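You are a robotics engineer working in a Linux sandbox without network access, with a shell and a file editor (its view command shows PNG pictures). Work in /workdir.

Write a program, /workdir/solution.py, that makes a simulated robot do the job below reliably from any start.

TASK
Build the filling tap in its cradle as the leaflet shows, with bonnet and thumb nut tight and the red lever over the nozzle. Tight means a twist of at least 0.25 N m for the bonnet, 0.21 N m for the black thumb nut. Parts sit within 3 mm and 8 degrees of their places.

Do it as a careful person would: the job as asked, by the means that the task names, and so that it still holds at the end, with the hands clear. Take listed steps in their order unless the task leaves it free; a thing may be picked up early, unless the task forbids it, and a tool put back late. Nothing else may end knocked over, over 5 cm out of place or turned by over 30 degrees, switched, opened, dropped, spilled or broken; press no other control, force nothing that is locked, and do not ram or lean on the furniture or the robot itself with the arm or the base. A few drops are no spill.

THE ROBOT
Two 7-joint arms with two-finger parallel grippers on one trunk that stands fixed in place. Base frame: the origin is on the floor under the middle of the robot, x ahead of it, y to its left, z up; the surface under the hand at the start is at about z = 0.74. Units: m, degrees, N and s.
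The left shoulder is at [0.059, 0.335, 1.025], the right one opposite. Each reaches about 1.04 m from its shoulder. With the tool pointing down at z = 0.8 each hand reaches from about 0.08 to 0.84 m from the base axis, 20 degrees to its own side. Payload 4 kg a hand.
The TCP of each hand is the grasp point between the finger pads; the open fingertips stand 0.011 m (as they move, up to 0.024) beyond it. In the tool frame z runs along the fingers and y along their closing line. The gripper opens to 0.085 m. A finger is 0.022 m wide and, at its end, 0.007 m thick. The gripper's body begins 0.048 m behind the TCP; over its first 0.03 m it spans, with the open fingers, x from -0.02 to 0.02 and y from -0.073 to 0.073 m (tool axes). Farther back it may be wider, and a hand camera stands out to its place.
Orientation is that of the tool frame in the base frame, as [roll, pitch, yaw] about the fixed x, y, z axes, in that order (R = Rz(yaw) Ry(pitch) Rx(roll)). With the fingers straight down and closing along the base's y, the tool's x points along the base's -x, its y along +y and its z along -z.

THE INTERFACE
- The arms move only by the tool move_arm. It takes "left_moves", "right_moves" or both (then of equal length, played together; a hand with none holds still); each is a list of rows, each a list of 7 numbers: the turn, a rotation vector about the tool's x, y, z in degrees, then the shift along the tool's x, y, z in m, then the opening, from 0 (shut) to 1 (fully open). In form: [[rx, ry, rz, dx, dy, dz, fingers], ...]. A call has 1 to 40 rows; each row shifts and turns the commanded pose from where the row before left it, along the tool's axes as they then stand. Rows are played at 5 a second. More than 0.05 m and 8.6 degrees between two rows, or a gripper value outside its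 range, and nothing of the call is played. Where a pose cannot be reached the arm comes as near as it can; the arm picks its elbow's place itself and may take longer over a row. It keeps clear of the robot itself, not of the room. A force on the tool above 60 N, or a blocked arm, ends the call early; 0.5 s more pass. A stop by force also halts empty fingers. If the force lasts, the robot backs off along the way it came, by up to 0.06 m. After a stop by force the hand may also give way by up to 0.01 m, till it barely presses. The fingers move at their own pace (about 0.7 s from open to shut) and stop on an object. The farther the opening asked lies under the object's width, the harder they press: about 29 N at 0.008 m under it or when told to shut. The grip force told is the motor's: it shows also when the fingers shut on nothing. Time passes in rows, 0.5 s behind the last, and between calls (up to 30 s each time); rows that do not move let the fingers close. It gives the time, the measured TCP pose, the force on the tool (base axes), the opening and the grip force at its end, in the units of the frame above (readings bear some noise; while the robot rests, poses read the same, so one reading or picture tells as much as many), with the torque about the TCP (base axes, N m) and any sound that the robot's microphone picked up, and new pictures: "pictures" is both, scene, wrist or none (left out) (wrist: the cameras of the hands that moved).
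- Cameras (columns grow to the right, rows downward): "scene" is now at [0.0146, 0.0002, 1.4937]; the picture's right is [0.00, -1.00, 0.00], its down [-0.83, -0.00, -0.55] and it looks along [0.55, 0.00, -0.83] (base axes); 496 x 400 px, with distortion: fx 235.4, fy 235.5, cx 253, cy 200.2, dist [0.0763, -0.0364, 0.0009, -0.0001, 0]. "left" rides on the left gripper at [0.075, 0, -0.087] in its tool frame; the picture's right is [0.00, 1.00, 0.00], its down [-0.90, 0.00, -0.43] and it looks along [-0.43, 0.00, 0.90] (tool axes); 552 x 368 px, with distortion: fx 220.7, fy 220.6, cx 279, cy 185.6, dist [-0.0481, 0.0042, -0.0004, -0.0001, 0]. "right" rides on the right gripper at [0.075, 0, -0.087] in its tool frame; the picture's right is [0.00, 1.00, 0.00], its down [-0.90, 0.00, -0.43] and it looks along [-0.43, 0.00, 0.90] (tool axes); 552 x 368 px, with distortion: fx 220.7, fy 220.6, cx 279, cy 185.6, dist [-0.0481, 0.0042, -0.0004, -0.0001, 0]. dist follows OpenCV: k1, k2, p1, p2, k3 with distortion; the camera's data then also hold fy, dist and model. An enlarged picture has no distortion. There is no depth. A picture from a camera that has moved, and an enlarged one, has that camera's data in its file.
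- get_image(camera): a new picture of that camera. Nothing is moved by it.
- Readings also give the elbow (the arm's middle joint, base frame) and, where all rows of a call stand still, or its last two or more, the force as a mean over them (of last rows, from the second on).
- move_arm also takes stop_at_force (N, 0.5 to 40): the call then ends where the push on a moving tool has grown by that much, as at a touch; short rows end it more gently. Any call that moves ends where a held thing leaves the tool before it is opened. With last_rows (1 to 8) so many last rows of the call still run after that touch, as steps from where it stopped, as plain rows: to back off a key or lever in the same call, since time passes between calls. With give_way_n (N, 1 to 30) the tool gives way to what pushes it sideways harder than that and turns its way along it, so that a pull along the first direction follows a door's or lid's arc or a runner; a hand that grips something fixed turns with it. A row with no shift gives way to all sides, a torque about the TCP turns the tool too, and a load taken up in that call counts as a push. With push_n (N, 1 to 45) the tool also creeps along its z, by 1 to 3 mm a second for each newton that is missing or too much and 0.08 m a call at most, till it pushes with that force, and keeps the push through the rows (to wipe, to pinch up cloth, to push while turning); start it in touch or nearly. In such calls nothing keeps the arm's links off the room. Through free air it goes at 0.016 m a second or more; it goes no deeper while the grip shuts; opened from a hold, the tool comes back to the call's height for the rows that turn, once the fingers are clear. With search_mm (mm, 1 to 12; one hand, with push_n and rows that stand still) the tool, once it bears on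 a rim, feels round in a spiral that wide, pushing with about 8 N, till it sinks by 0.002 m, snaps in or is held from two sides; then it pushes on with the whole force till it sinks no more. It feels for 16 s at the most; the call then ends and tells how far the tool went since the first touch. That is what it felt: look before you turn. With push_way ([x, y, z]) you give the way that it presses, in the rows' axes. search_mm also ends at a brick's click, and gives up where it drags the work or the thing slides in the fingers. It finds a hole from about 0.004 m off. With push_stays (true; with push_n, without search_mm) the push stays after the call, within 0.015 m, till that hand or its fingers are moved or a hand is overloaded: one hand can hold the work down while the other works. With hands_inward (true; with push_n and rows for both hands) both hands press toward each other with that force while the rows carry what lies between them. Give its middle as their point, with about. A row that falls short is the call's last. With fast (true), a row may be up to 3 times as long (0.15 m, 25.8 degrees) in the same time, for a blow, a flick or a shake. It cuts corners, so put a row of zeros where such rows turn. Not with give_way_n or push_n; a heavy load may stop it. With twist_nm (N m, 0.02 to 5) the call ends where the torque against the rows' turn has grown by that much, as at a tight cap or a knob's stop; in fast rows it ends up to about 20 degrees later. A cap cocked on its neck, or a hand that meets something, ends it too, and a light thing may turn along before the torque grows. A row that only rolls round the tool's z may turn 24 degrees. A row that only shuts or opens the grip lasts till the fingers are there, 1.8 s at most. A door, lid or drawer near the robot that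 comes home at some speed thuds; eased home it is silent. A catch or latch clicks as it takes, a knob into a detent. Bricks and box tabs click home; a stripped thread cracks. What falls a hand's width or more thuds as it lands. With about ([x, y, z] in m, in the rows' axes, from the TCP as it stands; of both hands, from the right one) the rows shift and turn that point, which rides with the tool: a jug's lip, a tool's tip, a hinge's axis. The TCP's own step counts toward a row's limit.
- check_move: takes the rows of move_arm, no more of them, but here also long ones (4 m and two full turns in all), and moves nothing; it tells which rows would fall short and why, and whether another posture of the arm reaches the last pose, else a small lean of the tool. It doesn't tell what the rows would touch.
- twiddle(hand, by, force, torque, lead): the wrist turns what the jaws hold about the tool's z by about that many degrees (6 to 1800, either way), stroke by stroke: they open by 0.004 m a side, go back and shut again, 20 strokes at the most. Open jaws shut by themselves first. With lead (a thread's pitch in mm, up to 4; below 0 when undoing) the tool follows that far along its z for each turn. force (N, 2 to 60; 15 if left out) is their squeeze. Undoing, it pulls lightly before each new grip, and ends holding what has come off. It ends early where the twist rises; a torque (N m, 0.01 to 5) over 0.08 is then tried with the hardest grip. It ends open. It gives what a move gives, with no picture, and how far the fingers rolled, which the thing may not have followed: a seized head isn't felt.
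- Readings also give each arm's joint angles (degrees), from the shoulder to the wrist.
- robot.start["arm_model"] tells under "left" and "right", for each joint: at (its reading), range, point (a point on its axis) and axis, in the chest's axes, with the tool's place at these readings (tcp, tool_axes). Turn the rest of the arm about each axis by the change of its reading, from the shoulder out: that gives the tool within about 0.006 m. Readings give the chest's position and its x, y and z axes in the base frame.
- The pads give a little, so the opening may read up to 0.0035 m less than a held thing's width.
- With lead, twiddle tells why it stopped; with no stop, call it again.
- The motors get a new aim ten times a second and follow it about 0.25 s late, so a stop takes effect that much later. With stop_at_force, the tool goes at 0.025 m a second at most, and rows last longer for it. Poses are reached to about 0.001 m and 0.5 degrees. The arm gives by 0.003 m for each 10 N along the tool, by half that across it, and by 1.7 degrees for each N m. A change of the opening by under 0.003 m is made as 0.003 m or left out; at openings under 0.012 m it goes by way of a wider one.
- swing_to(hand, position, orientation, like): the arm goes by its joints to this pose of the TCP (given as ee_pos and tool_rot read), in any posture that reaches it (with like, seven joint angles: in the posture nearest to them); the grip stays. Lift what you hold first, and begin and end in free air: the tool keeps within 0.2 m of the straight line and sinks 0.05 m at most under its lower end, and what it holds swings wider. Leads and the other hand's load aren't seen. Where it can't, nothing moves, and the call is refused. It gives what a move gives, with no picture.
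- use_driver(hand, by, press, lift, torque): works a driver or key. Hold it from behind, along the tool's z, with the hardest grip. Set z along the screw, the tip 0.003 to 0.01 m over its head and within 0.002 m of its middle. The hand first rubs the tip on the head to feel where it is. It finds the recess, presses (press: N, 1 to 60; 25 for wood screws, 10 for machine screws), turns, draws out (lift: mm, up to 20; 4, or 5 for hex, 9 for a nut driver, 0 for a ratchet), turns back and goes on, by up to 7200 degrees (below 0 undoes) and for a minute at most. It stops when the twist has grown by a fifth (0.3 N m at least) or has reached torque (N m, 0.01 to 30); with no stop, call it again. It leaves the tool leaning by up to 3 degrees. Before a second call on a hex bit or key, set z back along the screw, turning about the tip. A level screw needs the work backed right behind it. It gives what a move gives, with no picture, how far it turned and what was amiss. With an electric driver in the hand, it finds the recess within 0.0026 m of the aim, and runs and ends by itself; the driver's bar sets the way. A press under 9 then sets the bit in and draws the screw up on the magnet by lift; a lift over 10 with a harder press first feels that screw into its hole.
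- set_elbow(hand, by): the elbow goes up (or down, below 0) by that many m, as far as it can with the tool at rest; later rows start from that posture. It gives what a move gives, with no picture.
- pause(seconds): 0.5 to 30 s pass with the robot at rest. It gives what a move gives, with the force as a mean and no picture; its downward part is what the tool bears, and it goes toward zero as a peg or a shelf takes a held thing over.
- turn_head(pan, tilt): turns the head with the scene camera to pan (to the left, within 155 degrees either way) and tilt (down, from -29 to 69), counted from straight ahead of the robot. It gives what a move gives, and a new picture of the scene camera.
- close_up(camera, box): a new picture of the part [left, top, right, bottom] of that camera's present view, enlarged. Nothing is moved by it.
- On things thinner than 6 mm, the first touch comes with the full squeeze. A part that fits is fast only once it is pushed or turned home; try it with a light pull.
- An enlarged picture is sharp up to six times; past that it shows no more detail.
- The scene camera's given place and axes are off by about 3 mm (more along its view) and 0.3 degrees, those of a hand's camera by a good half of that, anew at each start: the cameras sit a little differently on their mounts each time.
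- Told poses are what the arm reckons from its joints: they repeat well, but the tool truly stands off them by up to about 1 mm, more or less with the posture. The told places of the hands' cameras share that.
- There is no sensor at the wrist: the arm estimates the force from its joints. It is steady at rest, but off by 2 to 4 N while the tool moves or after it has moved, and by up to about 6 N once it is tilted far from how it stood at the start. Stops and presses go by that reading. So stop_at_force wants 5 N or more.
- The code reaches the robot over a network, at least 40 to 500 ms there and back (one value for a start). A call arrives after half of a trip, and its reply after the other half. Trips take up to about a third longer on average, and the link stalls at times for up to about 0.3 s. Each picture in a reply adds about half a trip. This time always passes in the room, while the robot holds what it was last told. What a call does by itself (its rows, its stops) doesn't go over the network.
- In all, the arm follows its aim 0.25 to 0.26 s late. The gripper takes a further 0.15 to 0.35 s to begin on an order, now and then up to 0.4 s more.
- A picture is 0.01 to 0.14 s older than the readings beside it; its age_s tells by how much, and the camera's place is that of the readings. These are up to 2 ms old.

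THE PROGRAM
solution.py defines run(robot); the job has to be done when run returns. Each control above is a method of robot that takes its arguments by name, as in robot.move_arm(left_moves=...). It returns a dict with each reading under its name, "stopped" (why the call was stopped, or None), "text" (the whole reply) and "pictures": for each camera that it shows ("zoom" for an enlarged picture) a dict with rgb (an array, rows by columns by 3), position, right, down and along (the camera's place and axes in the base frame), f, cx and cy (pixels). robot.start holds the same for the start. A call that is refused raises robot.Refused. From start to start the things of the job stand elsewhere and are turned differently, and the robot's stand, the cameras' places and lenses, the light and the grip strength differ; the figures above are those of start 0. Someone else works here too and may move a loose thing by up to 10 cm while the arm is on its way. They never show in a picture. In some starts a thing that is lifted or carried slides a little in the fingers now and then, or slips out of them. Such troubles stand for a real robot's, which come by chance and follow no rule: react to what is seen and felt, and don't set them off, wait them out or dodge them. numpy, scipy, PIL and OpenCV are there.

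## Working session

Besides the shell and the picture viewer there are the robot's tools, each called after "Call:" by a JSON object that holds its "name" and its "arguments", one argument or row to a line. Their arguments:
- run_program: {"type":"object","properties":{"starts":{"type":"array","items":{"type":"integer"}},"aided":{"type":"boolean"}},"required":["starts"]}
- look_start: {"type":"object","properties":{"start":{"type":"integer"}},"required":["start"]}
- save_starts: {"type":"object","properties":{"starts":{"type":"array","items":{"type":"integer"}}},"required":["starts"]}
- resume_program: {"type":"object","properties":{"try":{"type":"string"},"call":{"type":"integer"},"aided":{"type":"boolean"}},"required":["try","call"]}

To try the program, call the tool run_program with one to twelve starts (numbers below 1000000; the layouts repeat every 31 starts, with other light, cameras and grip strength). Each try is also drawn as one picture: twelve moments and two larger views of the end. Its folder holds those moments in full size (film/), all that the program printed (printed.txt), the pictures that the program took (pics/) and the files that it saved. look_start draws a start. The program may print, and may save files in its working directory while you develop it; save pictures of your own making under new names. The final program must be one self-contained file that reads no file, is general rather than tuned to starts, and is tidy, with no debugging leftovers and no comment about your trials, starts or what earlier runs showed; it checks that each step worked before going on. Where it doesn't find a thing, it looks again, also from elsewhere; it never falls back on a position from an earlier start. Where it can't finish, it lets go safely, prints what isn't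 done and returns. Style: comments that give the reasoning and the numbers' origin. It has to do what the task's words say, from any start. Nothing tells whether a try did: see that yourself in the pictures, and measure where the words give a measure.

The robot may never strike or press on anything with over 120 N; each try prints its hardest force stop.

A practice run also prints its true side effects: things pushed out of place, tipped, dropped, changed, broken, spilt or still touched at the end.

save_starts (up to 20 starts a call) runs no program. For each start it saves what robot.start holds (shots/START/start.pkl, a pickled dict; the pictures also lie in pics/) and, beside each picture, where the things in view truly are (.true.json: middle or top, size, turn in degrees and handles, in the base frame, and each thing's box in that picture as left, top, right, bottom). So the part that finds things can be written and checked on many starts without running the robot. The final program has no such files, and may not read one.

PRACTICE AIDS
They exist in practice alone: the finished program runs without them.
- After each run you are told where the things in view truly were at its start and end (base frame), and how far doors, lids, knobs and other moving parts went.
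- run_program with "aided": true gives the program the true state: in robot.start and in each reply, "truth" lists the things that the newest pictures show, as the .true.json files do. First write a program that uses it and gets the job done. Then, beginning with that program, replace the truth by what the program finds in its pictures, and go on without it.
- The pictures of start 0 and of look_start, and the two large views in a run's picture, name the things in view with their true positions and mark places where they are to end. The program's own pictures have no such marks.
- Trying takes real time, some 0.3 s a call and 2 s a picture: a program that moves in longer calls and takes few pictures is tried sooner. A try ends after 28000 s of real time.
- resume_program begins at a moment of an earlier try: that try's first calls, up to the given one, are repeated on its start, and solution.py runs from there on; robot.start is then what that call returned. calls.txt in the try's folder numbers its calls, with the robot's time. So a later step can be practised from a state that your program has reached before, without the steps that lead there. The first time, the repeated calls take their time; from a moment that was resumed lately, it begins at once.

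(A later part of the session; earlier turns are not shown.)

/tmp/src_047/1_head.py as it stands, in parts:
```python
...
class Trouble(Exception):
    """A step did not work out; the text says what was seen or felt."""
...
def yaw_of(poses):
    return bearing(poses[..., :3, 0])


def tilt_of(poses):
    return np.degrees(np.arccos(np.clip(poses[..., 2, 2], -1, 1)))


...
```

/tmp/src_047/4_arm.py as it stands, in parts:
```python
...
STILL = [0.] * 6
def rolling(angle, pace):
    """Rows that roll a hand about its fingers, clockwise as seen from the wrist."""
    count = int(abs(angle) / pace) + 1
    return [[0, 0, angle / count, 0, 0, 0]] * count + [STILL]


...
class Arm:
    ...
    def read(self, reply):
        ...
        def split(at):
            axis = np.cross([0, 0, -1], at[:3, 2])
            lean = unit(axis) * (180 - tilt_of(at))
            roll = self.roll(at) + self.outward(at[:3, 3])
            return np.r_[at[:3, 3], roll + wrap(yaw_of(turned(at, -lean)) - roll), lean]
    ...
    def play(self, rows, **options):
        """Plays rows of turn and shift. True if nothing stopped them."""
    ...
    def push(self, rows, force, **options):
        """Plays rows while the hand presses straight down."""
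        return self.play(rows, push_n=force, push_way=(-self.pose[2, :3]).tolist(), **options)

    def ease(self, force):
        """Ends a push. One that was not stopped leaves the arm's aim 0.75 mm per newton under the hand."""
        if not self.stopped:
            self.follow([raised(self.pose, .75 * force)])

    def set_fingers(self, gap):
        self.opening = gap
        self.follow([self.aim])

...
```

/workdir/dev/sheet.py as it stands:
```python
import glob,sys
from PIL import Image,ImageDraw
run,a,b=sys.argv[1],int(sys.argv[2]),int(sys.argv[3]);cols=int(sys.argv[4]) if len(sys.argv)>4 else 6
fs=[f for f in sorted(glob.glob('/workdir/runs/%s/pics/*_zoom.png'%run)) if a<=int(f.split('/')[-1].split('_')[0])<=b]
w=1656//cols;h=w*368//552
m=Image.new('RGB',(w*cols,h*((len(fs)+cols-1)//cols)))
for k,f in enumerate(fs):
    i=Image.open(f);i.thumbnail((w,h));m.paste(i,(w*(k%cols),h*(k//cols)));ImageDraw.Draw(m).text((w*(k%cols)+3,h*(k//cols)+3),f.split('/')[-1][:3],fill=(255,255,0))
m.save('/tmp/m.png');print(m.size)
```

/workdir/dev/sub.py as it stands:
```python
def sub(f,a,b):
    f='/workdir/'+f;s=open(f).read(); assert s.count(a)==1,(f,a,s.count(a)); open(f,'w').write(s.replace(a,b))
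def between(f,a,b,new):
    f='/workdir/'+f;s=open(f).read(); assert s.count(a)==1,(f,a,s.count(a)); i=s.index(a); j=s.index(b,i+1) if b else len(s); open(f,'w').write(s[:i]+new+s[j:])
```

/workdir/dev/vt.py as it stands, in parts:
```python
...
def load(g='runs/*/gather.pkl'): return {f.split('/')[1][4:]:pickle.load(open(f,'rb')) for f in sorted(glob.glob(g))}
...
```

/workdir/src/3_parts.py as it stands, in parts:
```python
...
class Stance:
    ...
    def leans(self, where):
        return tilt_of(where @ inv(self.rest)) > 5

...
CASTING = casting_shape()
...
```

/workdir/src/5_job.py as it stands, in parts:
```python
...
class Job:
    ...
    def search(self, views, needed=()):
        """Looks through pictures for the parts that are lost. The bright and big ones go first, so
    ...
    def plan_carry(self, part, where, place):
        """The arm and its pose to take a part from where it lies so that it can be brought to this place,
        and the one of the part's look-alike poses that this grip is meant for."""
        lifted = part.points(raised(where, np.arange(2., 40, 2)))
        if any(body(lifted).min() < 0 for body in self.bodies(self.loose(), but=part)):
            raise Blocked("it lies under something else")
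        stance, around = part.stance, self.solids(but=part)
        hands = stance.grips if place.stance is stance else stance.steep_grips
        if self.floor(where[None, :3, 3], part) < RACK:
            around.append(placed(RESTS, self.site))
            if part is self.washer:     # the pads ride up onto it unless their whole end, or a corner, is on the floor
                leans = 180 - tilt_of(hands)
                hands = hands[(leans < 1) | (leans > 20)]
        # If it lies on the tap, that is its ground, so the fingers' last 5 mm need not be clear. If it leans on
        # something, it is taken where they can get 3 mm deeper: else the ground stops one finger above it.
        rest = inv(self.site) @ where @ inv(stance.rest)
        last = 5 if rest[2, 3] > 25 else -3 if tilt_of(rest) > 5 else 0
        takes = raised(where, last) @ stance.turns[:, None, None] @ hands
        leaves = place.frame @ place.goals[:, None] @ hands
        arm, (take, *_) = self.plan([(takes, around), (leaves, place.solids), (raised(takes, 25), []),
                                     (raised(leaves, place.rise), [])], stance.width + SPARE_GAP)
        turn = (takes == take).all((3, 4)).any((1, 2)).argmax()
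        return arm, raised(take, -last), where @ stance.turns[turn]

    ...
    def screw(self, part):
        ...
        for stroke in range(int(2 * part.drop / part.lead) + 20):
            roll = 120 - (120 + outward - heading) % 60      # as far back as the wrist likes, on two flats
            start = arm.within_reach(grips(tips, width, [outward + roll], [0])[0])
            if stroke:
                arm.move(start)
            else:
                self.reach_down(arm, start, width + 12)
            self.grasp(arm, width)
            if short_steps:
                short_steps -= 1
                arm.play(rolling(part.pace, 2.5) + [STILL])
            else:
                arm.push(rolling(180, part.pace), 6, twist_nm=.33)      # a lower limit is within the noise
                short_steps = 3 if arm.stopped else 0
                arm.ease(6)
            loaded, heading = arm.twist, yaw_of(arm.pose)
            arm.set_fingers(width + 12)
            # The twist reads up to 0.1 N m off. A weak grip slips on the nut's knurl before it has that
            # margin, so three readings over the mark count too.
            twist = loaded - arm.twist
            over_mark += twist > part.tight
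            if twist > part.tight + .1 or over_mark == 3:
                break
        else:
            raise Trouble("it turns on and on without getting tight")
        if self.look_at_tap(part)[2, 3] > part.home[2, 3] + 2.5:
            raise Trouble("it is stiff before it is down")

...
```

View /tmp/m.png

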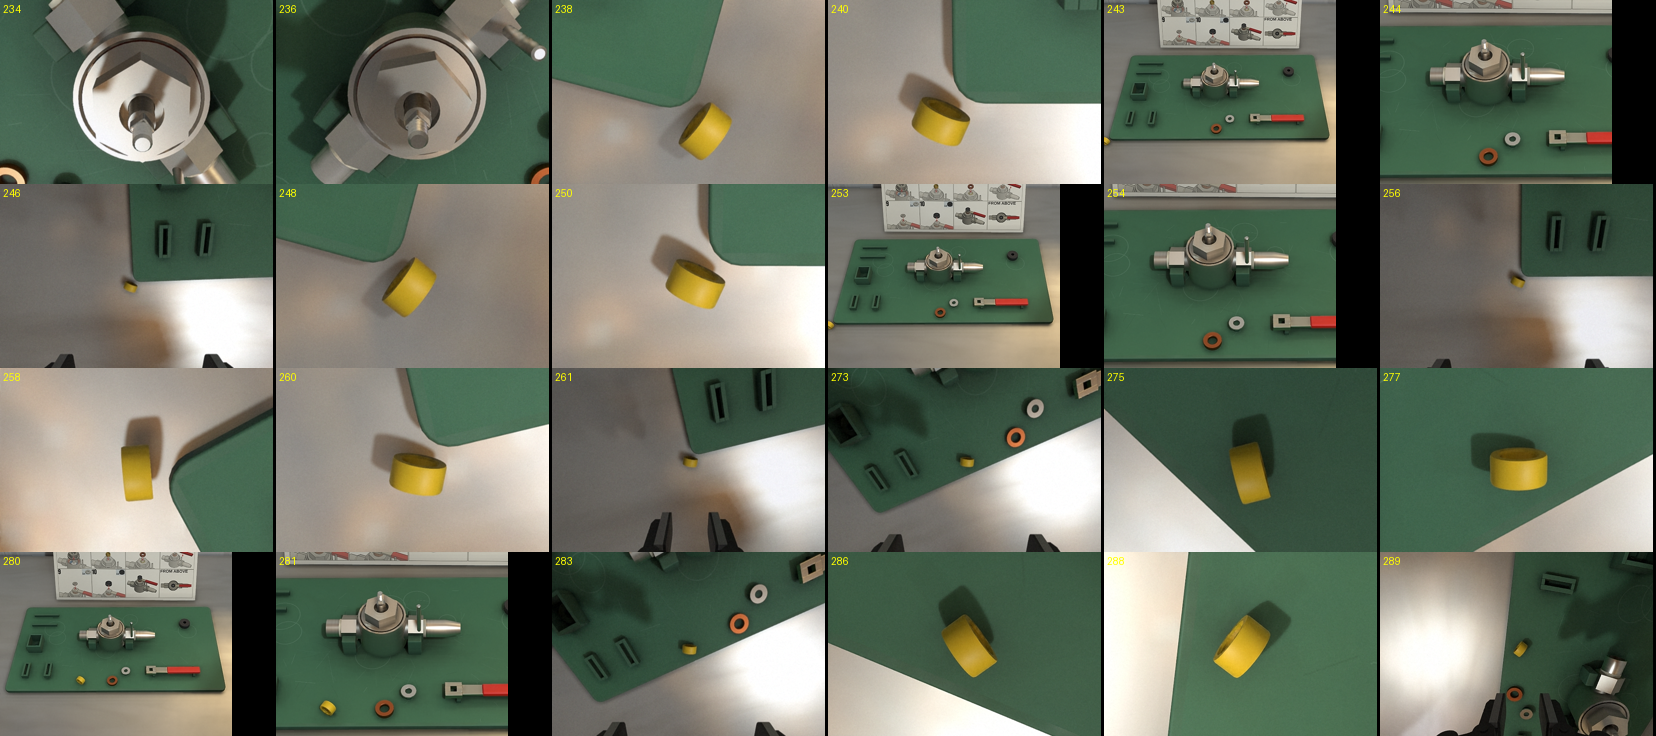

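```bash
cd /workdir && ls runs/047_start21/pics | grep zoom.png | tr '\n' ' ' | cut -c1-1200; echo; python3 dev/sheet.py 047_start21 130 420
```

```text
006_zoom.png 007_zoom.png 010_zoom.png 012_zoom.png 015_zoom.png 024_zoom.png 027_zoom.png 029_zoom.png 038_zoom.png 039_zoom.png 040_zoom.png 043_zoom.png 045_zoom.png 046_zoom.png 054_zoom.png 055_zoom.png 064_zoom.png 067_zoom.png 069_zoom.png 072_zoom.png 073_zoom.png 080_zoom.png 081_zoom.png 090_zoom.png 092_zoom.png 096_zoom.png 098_zoom.png 099_zoom.png 107_zoom.png 108_zoom.png 116_zoom.png 118_zoom.png 121_zoom.png 123_zoom.png 124_zoom.png 131_zoom.png 132_zoom.png 140_zoom.png 142_zoom.png 151_zoom.png 154_zoom.png 157_zoom.png 159_zoom.png 160_zoom.png 167_zoom.png 169_zoom.png 172_zoom.png 173_zoom.png 179_zoom.png 180_zoom.png 193_zoom.png 196_zoom.png 318_zoom.png 321_zoom.png 333_zoom.png 335_zoom.png 337_zoom.png 340_zoom.png 341_zoom.png 347_zoom.png 348_zoom.png 349_zoom.png 356_zoom.png 358_zoom.png 361_zoom.png 363_zoom.png 364_zoom.png 370_zoom.png 371_zoom.png 372_zoom.png 379_zoom.png 381_zoom.png 389_zoom.png 391_zoom.png 392_zoom.png 405_zoom.png 408_zoom.png 410_zoom.png 411_zoom.png 417_zoom.png 418_zoom.png 419_zoom.png 426_zoom.png 428_zoom.png 430_zoom.png 432_zoom.png 433_zoom.png 440_zoom.png 441_zoom.png 442_zoom.png 449_zoom.png 451_zoom.png 453_

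(1656, 1472)
```

View /tmp/m.png

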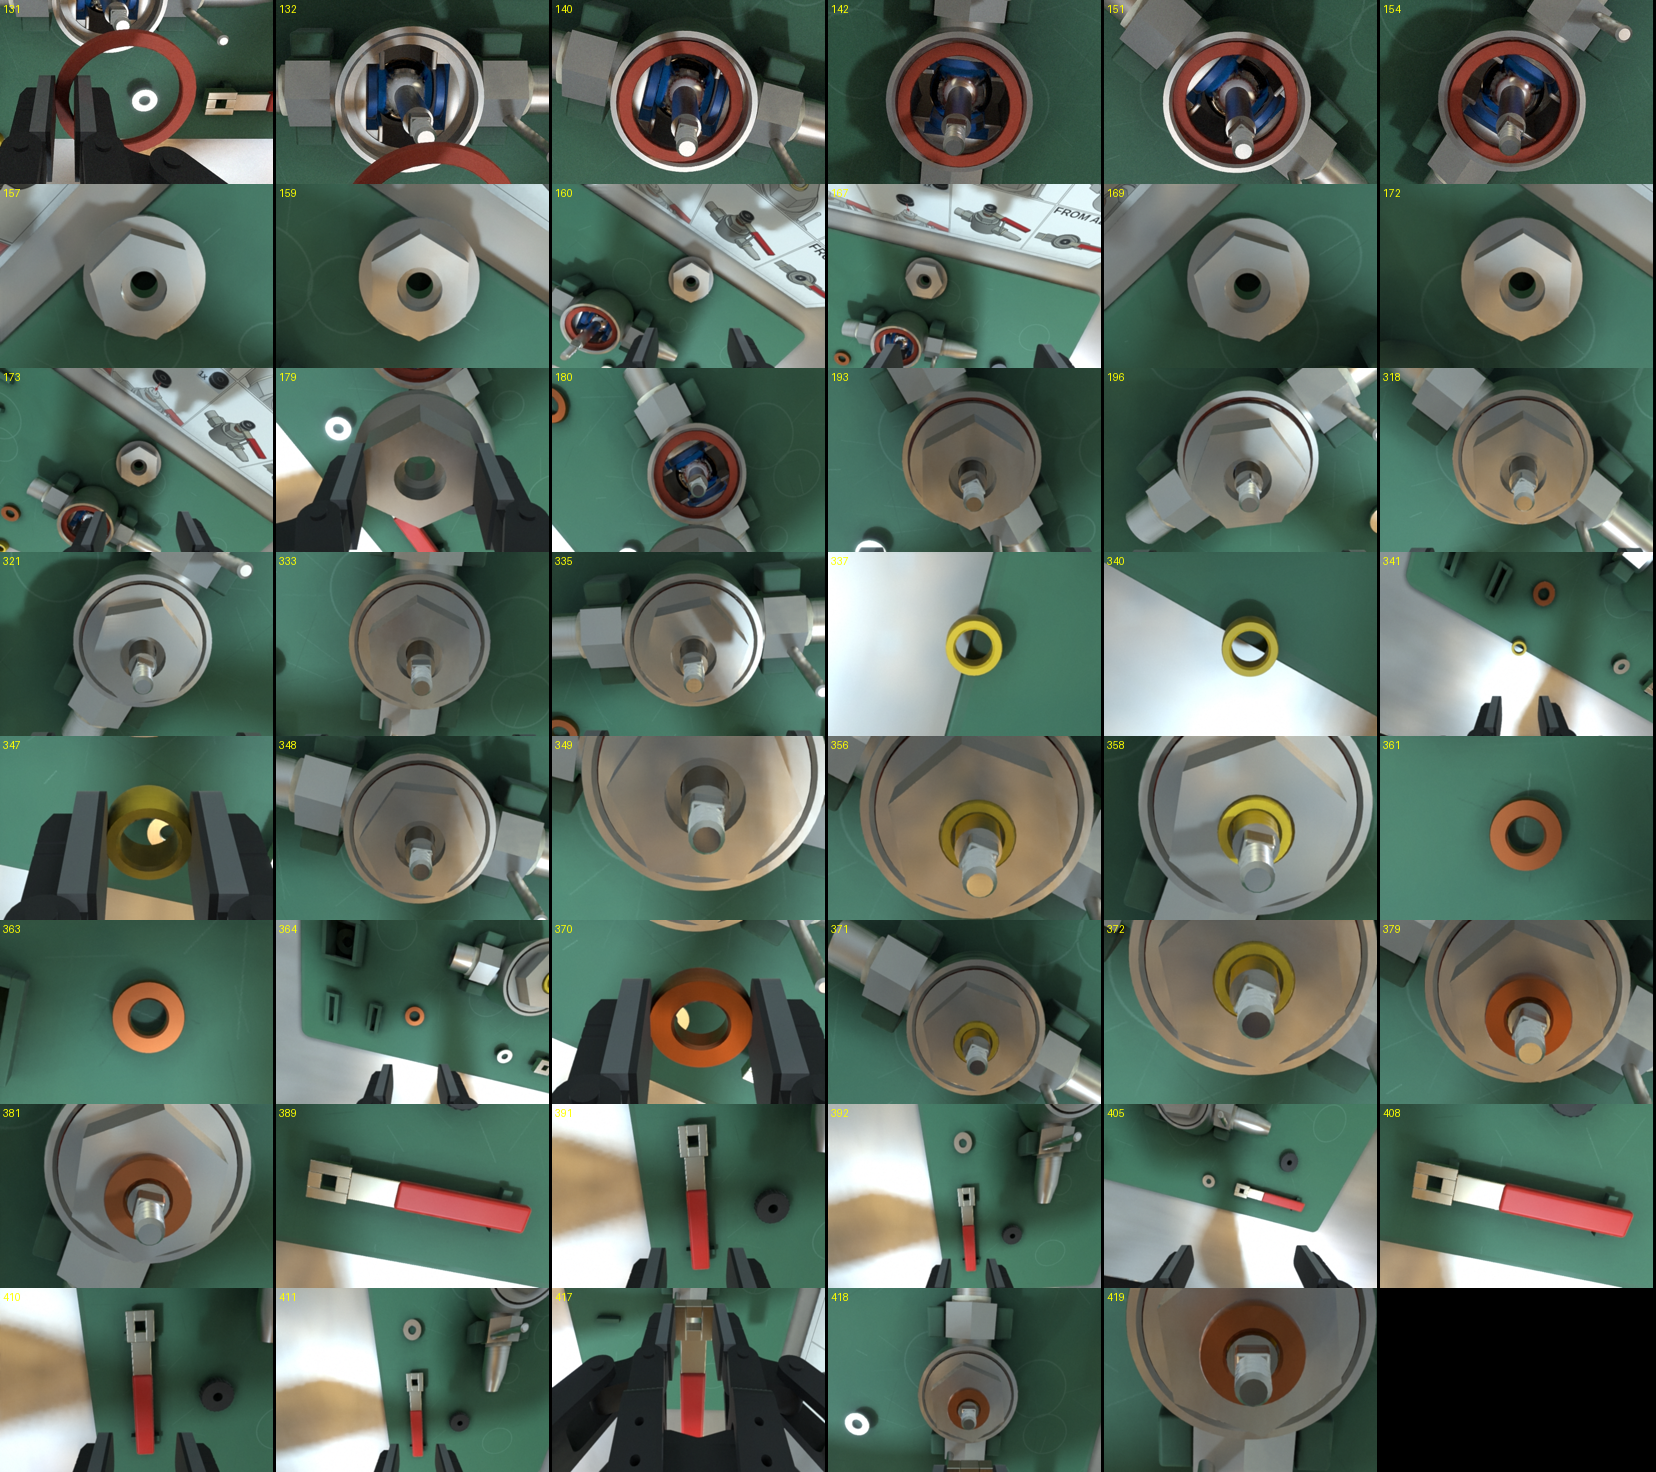

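```bash
cd /workdir && python3 - <<'E'
import re
for run in '047_start21','047_start22','047_start23','047_start25':
    L=[l.split() for l in open('runs/%s/calls.txt'%run)]
    t=[float(l[1]) for l in L]
    out=[]
    for i in range(1,len(L)):
        out.append(('|' if L[i][3]=='close_up' else '%.0f'%(t[i]-t[i-1]) if L[i][3]=='move_arm' else L[i][3][:4]))
    s=' '.join(out)
    print(run);
    for m in re.finditer(r'(?:\d+ ){20,}',s): print('   ',s[:m.start()].count(' ')+2,m.group())
E
ls /tmp/sight | wc -l; grep -n "twist_nm" runs/042_start70/dev_log.txt | head -12 | cut -c1-260
```

```text
047_start21
    164 6 3 2 10 6 1 1 6 2 3 2 1 2 2 1 1 2 2 1 1 2 2 2 1 2 2 2 3 2 2 2 1 2 1 2 1 2 2 1 1 2 11 6 1 1 6 2 10 2 2 2 1 2 2 2 1 2 1 2 2 2 1 2 9 5 2 2 5 2 12 5 1 1 6 2 7 2 2 2 2 2 1 2 2 2 1 2 2 1 1 2 9 2 2 2 2 2 1 2 2 1 1 2 2 2 1 2 5 2 2 2 
    425 2 2 2 6 1 2 5 2 8 2 2 6 2 7 1 2 6 2 7 1 2 6 2 7 2 2 6 2 6 1 1 6 2 6 1 2 6 2 6 2 2 6 2 6 2 2 6 2 9 2 5 2 2 2 1 2 2 2 1 2 2 1 1 2 6 1 2 6 2 7 2 2 6 1 2 1 2 2 2 2 1 2 2 2 1 2 2 2 1 2 1 2 1 2 2 2 1 2 2 2 2 2 2 1 1 2 8 1 2 6 2 1 2 1 2 2 2 1 1 2 2 1 2 2 2 1 2 1 1 1 2 2 2 1 2 
047_start22
    148 2 3 2 9 5 1 1 6 2 9 6 1 1 5 2 9 5 1 1 5 2 9 6 1 2 5 2 10 5 1 1 6 2 9 5 1 1 6 2 1 1 1 2 1 1 2 1 
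    313 2 2 2 6 1 1 6 2 6 1 2 6 2 6 1 2 5 2 6 2 4 2 2 2 1 2 2 1 1 2 2 2 1 2 6 1 1 5 2 8 1 1 5 2 7 1 1 6 2 6 2 2 5 2 6 2 2 5 2 6 1 2 5 2 6 2 2 5 2 6 2 2 6 2 5 1 4 1 2 1 1 2 
047_start23
    194 7 3 2 2 1 1 2 2 1 1 2 2 1 1 2 1 2 1 2 9 5 1 2 5 2 9 5 1 2 6 2 11 5 1 2 5 2 13 5 1 1 6 2 9 4 2 5 2 2 1 2 1 
    366 2 2 2 6 1 2 6 2 9 1 1 6 2 7 1 1 5 2 6 1 2 6 1 6 1 1 6 2 8 1 1 6 2 6 1 2 5 2 6 1 1 6 2 10 1 2 5 2 7 1 2 5 2 7 1 2 5 2 6 1 1 6 2 3 1 2 1 2 1 1 2 2 2 1 2 2 2 1 2 1 1 1 2 2 2 2 2 2 1 1 2 
047_start25
    148 2 3 2 9 5 1 1 5 2 11 5 1 1 5 2 9 5 1 1 5 2 9 5 1 1 5 2 9 5 1 1 5 2 12 1 4 2 1 1 1 2 1 1 1 2 1 1 1 2 7 1 2 2 1 1 2 1 
    325 2 2 2 6 1 1 6 2 6 1 1 5 2 6 1 1 5 1 6 1 1 5 2 6 1 1 5 2 6 1 1 5 2 6 1 1 5 1 6 1 1 5 1 6 1 2 5 2 6 1 2 5 1 6 1 1 6 2 7 1 1 5 2 2 1 2 2 2 1 1 2 2 1 1 1 2 1 1 1 
0
530: 260  636.9  1051    . move_arm r 40 {'push_n': 6, 'twist_nm': 0.33} tcp [-0.16 -0.62 89.13] h 92.7 lean 0.0 gap 43.9 F [-4.3 -3.1  6.5] Mz 0.06 J [ 30  53   3  60  -3  66 -24]  
531: 261  642.1  1070    . move_arm r 22 {'push_n': 6, 'twist_nm': 0.33} tcp [-0.67 -0.32 88.83] h 30.6 lean 0.0 gap 43.9 F [-3.5 -2.9  6.6] Mz 0.02 J [ 36  54  17  61 -15  67 -79]  
536: 266  662.3  1119    . move_arm r 40 {'push_n': 6, 'twist_nm': 0.33} tcp [-0.27 -0.32 88.83] h 92.5 lean 0.2 gap 43.9 F [-1.8 -2.1  5.9] Mz 0.08 J [ 29  54   3  61  -3  66 -24]  
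537: 267  667.6  1139    . move_arm r 22 {'push_n': 6, 'twist_nm': 0.33} tcp [-0.37 -0.22 88.43] h 30.8 lean 0.2 gap 43.9 F [-4.8 -2.9  5.9] Mz 0.06 J [ 36  54  17  61 -15  67 -79]  
542: 272  689.0  1192    . move_arm r 40 {'push_n': 6, 'twist_nm': 0.33} tcp [-0.17 -0.32 87.83] h 92.7 lean 0.1 gap 43.9 F [-1.8 -2.2  5.4] Mz 0.08 J [ 29  54   3  60  -2  66 -24]  
543: 273  694.6  1211    . move_arm r 22 {'push_n': 6, 'twist_nm': 0.33} tcp [-0.37 -0.12 87.43] h 30.8 lean 0.1 gap 43.9 F [-2.2 -1.   5.5] Mz 0.19 J [ 35  54  17  61 -15  67 -79]  
548: 278  715.3  1265    . move_arm r 40 {'push_n': 6, 'twist_nm': 0.33} tcp [-0.57 -0.52 89.03] h 92.8 lean 0.2 gap 43.9 F [-5.5 -1.5  5.5] Mz 0.19 J [ 29  54   3  60  -2  66 -24]  
549: 279  720.6  1284    . move_arm r 22 {'push_n': 6, 'twist_nm': 0.33} tcp [-0.97 -0.22 88.73] h 31.0 lean 0.2 gap 43.9 F [-2.1 -0.5  7.9] Mz -0.04 J [ 35  54  17  61 -15  67 -79]  
554: 284  741.7  1341    . move_arm r 40 {'push_n': 6, 'twist_nm': 0.33} tcp [-0.57 -0.32 87.63] h 93.1 lean 0.2 gap 43.9 F [-3.2 -1.1  7. ] Mz 0.18 J [ 29  54   2  60  -2  66 -24]  
555: 285  746.9  1362    . move_arm r 22 {'push_n': 6, 'twist_nm': 0.33} tcp [-0.87 -0.12 87.33] h 31.0 lean 0.2 gap 43.9 F [-2.7 -0.1  6.3] Mz 0.12 J [ 35  54  17  61 -15  67 -79]  
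560: 290  767.5  1423    . move_arm r 40 {'push_n': 6, 'twist_nm': 0.33} tcp [-0.77  0.08 89.63] h 93.3 lean 0.1 gap 43.9 F [-3.4 -3.   6.1] Mz 0.07 J [ 29  54   2  60  -2  66 -24]  
561: 291  774.3  1458    . move_arm r 22 {'push_n': 6, 'twist_nm': 0.33} tcp [-0.67 -0.02 89.03] h 31.2 lean 0.1 gap 43.9 F [-2.  -1.2  6. ] Mz 0.25 J [ 35  54  16  60 -14  67 -79]  
```

```bash
cd /workdir && python3 - <<'E'
import re,glob
for f in sorted(glob.glob('runs/04[1-6]*/dev_log.txt')):
    L=open(f).read().split('\n');cur=None
    for l in L:
        if '> screw' in l: cur=[];name='bonnet' if 'bonnet' in l else 'nut';w=44 if name=='bonnet' else 30;prev=None;kind=''
        elif cur is not None and ('> look_at_tap' in l or 'TROUBLE screw' in l):
            print(f.split('/')[1][4:],name,' '.join(cur));cur=None
        elif cur is not None and 'move_arm' in l:
            gap=float(re.search(r'gap ([\d.]+)',l).group(1));mz=float(re.search(r'Mz (-?[\d.]+)',l).group(1))
            if 'twist_nm' in l: kind='S' if 'STOP' in l else 'h'
            if prev and prev[0]<w+2 and gap>w+6: cur.append('%s%.2f'%(kind,prev[1]-mz));kind='.'
            prev=gap,mz
E
ls /tmp/sight | wc -l; cat /tmp/t3.log; top -bn1 | head -12
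```

```text
start111 bonnet h-0.23 h0.01 h0.02 h0.11 h-0.14 S-0.04 .0.04 .0.00 .0.04 S-0.11 .0.61
start111 nut h0.01 h0.04 h0.03 h0.14 h-0.17 h-0.04 h0.01 h0.06 h-0.24 h-0.14 h-0.20 h0.01 S0.00 .0.16 .0.30 .0.22 S0.00 .0.20 .0.03 .-0.02 S0.02 .0.10 .0.10 .0.16 S0.01 .0.37
start62 bonnet h-0.06 h0.02 h0.03 h0.03 h0.04 h-0.04 S-0.08 .0.62
start62 nut h0.05 h0.01 h0.01 h0.02 h0.03 h0.06 h-0.03 h-0.02 h0.00 h0.04 h-0.02 h0.02 S0.00 .0.24 .0.55
start64 bonnet h0.03 h-0.03 h0.10 h-0.04 S-0.08 .0.08 .0.07 .0.07 h0.04 S-0.18 .0.59
start64 nut h0.10 h-0.01 h0.04 h0.07 h0.05 h-0.01 h0.10 h-0.02 h0.01 h0.08 h-0.03 h0.11 S0.00 .0.19 .0.25 .0.45
start65 bonnet h0.01 h0.05 S-0.04 .0.06 .-0.08 .0.02 h0.08 h0.05 h0.00 S-0.05 .0.65
start65 nut h0.13 h0.01 h0.05 h0.01 h0.06 h-0.15 h0.05 h0.20 h0.02 h-0.19 h-0.15 h0.03 S-0.01 .0.18 .0.21 .0.13 S0.15 .0.19 .0.22 .0.13 S0.01 .0.04 .0.20 .0.25
start66 bonnet h-0.07 h0.02 h0.08 h0.05 h0.09 h-0.06 S-0.05 .0.88
start66 nut h-0.02 h0.02 h-0.05 h-0.02 h-0.05 h-0.11 h0.08 h-0.04 h0.03 h0.02 h0.10 h0.05 S0.03 .0.23 .0.06 .0.21 S0.00 .0.09 .0.05 .0.25
start67 bonnet h0.10 h0.02 h-0.14 h0.03 h0.15 S-0.03 .0.05 .0.03 .0.04 S-0.13 .0.56
start67 nut h-0.19 h-0.04 h0.12 h-0.09 h-0.05 h0.06 h-0.10 h-0.10 h-0.24 h-0.08 S0.00 .0.02 .-0.07 .0.02 h0.21 S-0.01 .0.05 .0.16 .0.23 S0.00 .0.18 .0.32
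start68 bonnet h0.11 h0.03 h0.24 h-0.07 h0.16 h-0.05 S-0.17 .0.58
start68 nut h0.21 h0.00 h0.06 h0.03 h0.02 h0.08 h-0.04 h0.00 h-0.07 h-0.06 h-0.01 h0.04 S-0.01 .0.16 .0.33
start69 bonnet S-0.03 .-0.01 .0.07 .0.05 S0.00 .0.04 .0.02 .-0.05 h0.03 S0.02 .0.00 .0.10 .-0.01 S-0.07 .0.04 .0.03 .0.05 h-0.04 h0.16 h0.00 h0.15 S-0.17 .0.37
start69 nut h0.09 h0.17 h-0.12 h0.16 h0.03 S0.02 .0.00 .0.00 .0.01 h0.12 h0.07 h-0.05 h-0.05 h0.12 h0.08 S0.04 .0.13 .0.24 .0.33
start71 bonnet h0.17 h-0.11 h0.02 h0.15 h-0.02 h-0.24 S-0.34 .0.38
start71 nut h0.09 h0.01 h0.09 h-0.21 h0.06 h-0.04 h-0.07 h0.28 h0.15 h0.11 h-0.10 h0.04 S0.01 .0.25 .0.32
start94 bonnet h0.03 h0.08 h-0.03 h-0.07 h0.03 h0.03 S-0.19 .0.51
start94 nut h0.01 h0.05 h0.02 h-0.05 h-0.03 h-0.13 h0.08 h-0.01 h0.08 h0.01 h-0.05 h0.04 h0.14 S0.01 .0.15 .0.15 .0.31 S0.01 .0.19 .0.21 .0.26
start70 bonnet h0.05 h0.02 h0.04 h0.00 h-0.01 h-0.01 S-0.23 .0.38
start70 nut h0.00 h0.09 h0.04 h0.09 h0.06 h-0.04 h0.00 h0.08 h-0.01 h0.02 h0.08 h0.01 S0.00 .0.22 .0.29 .0.22
start72 bonnet h0.02 S-0.05 .0.02 .0.03 .0.04 h0.05 h-0.05 h-0.18 h0.11 S-0.10 .0.89
start72 nut h-0.02 h0.03 h-0.01 h0.05 h-0.03 h0.04 h-0.01 h-0.01 h-0.09 h-0.07 h0.04 h0.07 S0.02 .0.33
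start76 bonnet h0.10 h0.04 h0.09 h0.05 h0.04 h0.26 S-0.32 .0.40
start77 bonnet h0.13 h0.00 S-0.07 .0.04 .0.05 .-0.01 h-0.02 h0.07 h-0.09 S-0.29 .0.37
start79 bonnet h0.10 h-0.01 h0.02 h0.15 h0.11 S-0.02 .0.02 .0.06 .0.04 S-0.04 .0.03 .0.16 .0.04 S-0.15 .0.38
start82 bonnet h0.05 h0.19 h0.10 h0.05 h0.11 S-0.03 .0.13 .0.21 .0.32 S-0.11 .0.46
start82 nut h0.06 h-0.06 h-0.09 h0.08 h-0.05 h0.14 h0.19 h0.10 h0.14 h0.02 h-0.07 h-0.11 S0.01 .0.26 .0.33
start95 bonnet h-0.05 h0.01 h-0.03 h0.05 h0.04 h0.10 S-0.03 .1.00
start95 nut h0.17 h0.10 h0.17 h-0.13 h0.13 h0.02 h0.11 h0.08 h-0.16 h-0.02 h-0.09 h0.14 S0.01 .0.20 .0.24 .0.21 S0.00 .0.39
0
top - 04:03:33 up 1 day,  5:56,  0 users,  load average: 2.02, 2.17, 1.52
Tasks: 83 total, 3 running, 80 sleep, 0 d-sleep, 0 stopped, 0 zombie
%Cpu(s):100.0 us,  0.0 sy,  0.0 ni,  0.0 id,  0.0 wa,  0.0 hi,  0.0 si,  0.0 st 
MiB Mem :   3984.7 total,   2993.6 free,    570.7 used,    692.2 buff/cache     
MiB Swap:      0.0 total,      0.0 free,      0.0 used.   3414.0 avail Mem 

  PID USER      PR  NI    VIRT    RES    SHR S  %CPU  %MEM     TIME+ COMMAND
16956 agent     20   0  549832 139516  24356 R  98.2   3.4   0:52.18 python3.13
16957 agent     20   0  535288 125168  24292 R  98.2   3.1   0:53.88 python3.13
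    1 root      10 -10   67296  14924   9984 S   0.0   0.4   5:11.01 process_a+
    2 root      20   0       0      0      0 S   0.0   0.0   0:00.01 kthreadd
    3 root      20   0       0      0      0 S   0.0   0.0   0:00.00 pool_work+
```

```bash
cd /workdir; grep -l twiddle runs/*/calls.txt | head -20
```

```text
runs/009_start0/calls.txt
runs/012_start0/calls.txt
runs/013_start0/calls.txt
runs/014_start0/calls.txt
runs/015_start0/calls.txt
runs/016_start0/calls.txt
runs/017_start0/calls.txt
runs/018_start0/calls.txt
runs/019_start0/calls.txt
runs/020_start0/calls.txt
runs/021_start0/calls.txt
```

```bash
cd /workdir && python3 - <<'E'
exec(open('dev/sub.py').read())
between('src/5_job.py','''            if short_steps:
                short_steps -= 1''','''        else:
            raise Trouble("it turns on''','''            if short_steps:
                arm.play(rolling(part.pace, 2.5) + [STILL])
            else:
                ran_through = arm.push(rolling(180, part.pace), 6, twist_nm=.33)    # a lower limit is within the noise
                arm.ease(6)
            loaded, heading = arm.twist, yaw_of(arm.pose)
            arm.set_fingers(width + 12)
            twist = loaded - arm.twist
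            if short_steps:
                # The twist reads up to 0.1 N m off. A weak grip slips on the nut's knurl before it has that
                # margin, so three readings over the mark count too.
                short_steps -= 1
                over_mark += twist > part.tight
                if twist > part.tight + .1 or over_mark == 3:
                    break
            elif not ran_through or twist > part.tight:     # after a half turn it reads up to 0.3 N m off
                short_steps = 3
''')
sub('src/5_job.py','''        hands = stance.grips if place.stance is stance else stance.steep_grips
''','''        hands = stance.grips if place.stance is stance else stance.steep_grips
        if stance.leans(where) and place.landmark is not CASTING:       # to set it level, any lean will do
            hands = np.vstack([stance.grips, stance.steep_grips])
''')
sub('src/5_job.py','''        rest = inv(self.site) @ where @ inv(stance.rest)
        last = 5 if rest[2, 3] > 25 else -3 if tilt_of(rest) > 5 else 0
''','''        last = 5 if (inv(self.site) @ where @ inv(stance.rest))[2, 3] > 25 else -3 if stance.leans(where) else 0
''')
E
sleep 120; ls /tmp/sight | wc -l; cat /tmp/t3.log
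```

```text
5
```

```bash
cd /workdir && cat > /tmp/t4.py <<'E'
import pickle,glob,numpy as np
np.set_printoptions(precision=2,suppress=True,linewidth=200)
R=sum([pickle.load(open(f,'rb')) for f in glob.glob('/tmp/sight/*.pkl')],[]);print(len(glob.glob('/tmp/sight/*.pkl')),len(R))
for k,n in (2,'stem'),(4,'bonnet'),(8,'washer'),(9,'nut'):
    r=[x for x in R if x['k']==k];fa=.06*(k==2)
    for x in r: x['new']=min(x['score'],2*x['cw']+fa)
    best={}
    for x in r:
        if x['dist']<7 and x['si']==x['tsi'] and not x['lean']:
            key=x['run'],x['i']
            if key not in best or x['score']>best[key]['score']: best[key]=x
    T=list(best.values())
    print(n,'true',len(T),'old>.38',sum(x['score']>.38 for x in T),'new>.38',sum(x['new']>.38 for x in T),'ratio pct',np.percentile([x['cw']/(x['score']-fa) for x in T if x['score']>.38],[0,5,25,50]),'time',np.mean([x['t'] for x in r]).round(2))
    for x in T:
        if x['score']>.38 and x['new']<x['score']-.03: print('    lowered',x['run'],x['i'],x['si'],'%.2f -> %.2f'%(x['score'],x['new']),x['at'].round())
    for name,F in ('flat',[x for x in r if x['dist']>15 and not x['lean'] and not x['si']]),('fallen',[x for x in r if x['dist']>15 and x['si']]),('lean',[x for x in r if x['lean']]):
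        print('   false',name,len(F),'old>.38',sum(x['score']>.38 for x in F),'new>.38',sum(x['new']>.38 for x in F),'new>.3',sum(x['new']>.3 for x in F))
        for x in sorted(F,key=lambda x:-x['new'])[:4]:
            if x['new']>.35: print('        ',x['run'],x['i'],'head' if x['head'] else 'hand','%.2f %.2f'%(x['score'],x['new']),x['at'].round(),'dist %.0f'%x['dist'])
E
sleep 500; python3 /tmp/t4.py
```

```text
23 1542
stem true 70 old>.38 63 new>.38 54 ratio pct [0.   0.24 0.57 0.73] time 3.5
    lowered 040_start49 18 1 0.44 -> 0.27 [-305.  -97.    7.]
    lowered 041_start65 9 0 0.50 -> 0.47 [-254.  -66.   22.]
    lowered 042_start76 15 0 0.48 -> 0.35 [ -92. -123.   22.]
    lowered 040_start63 33 1 0.46 -> 0.06 [-314. -146.    7.]
    lowered 041_start94 12 1 0.42 -> 0.31 [-303. -152.    7.]
    lowered 041_start94 18 1 0.42 -> 0.23 [-307. -146.    7.]
    lowered 042_start72 33 0 0.45 -> 0.40 [-156.  -11.   22.]
    lowered 039_start32 12 1 0.43 -> 0.18 [-307. -155.    7.]
    lowered 039_start32 18 1 0.40 -> 0.16 [-308. -152.    7.]
    lowered 039_start32 33 1 0.42 -> 0.27 [-396. -145.    7.]
    lowered 041_start67 21 0 0.57 -> 0.44 [ -98. -145.   22.]
   false flat 16 old>.38 3 new>.38 2 new>.3 5
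         041_start67 21 hand 0.47 0.44 [ -91. -157.   12.] dist 15
         041_start67 21 hand 0.42 0.42 [ -91. -158.   12.] dist 16
   false fallen 2 old>.38 0 new>.38 0 new>.3 0
   false lean 0 old>.38 0 new>.38 0 new>.3 0
bonnet true 60 old>.38 57 new>.38 57 ratio pct [0.66 0.72 0.87 0.91] time 3.56
   false flat 16 old>.38 0 new>.38 0 new>.3 0
   false fallen 0 old>.38 0 new>.38 0 new>.3 0
   false lean 111 old>.38 1 new>.38 1 new>.3 4
         041_start94 36 hand 0.46 0.46 [ 10. 114.  -4.] dist 1
washer true 70 old>.38 70 new>.38 70 ratio pct [0.94 0.97 1.   1.02] time 0.32
   false flat 3 old>.38 0 new>.38 0 new>.3 0
   false fallen 0 old>.38 0 new>.38 0 new>.3 0
   false lean 117 old>.38 105 new>.38 0 new>.3 0
nut true 62 old>.38 60 new>.38 60 ratio pct [0.69 0.82 1.09 1.18] time 0.93
   false flat 30 old>.38 0 new>.38 0 new>.3 3
   false fallen 253 old>.38 113 new>.38 5 new>.3 11
         039_start44 21 hand 0.64 0.64 [-203.  -32.   15.] dist 349
         039_start45 21 hand 0.59 0.59 [-195.  -32.   15.] dist 419
         039_start47 18 hand 0.57 0.57 [-204.  -30.   15.] dist 364
         042_start81 18 hand 0.55 0.44 [-106. -157.   15.] dist 280
   false lean 144 old>.38 51 new>.38 0 new>.3 0
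```

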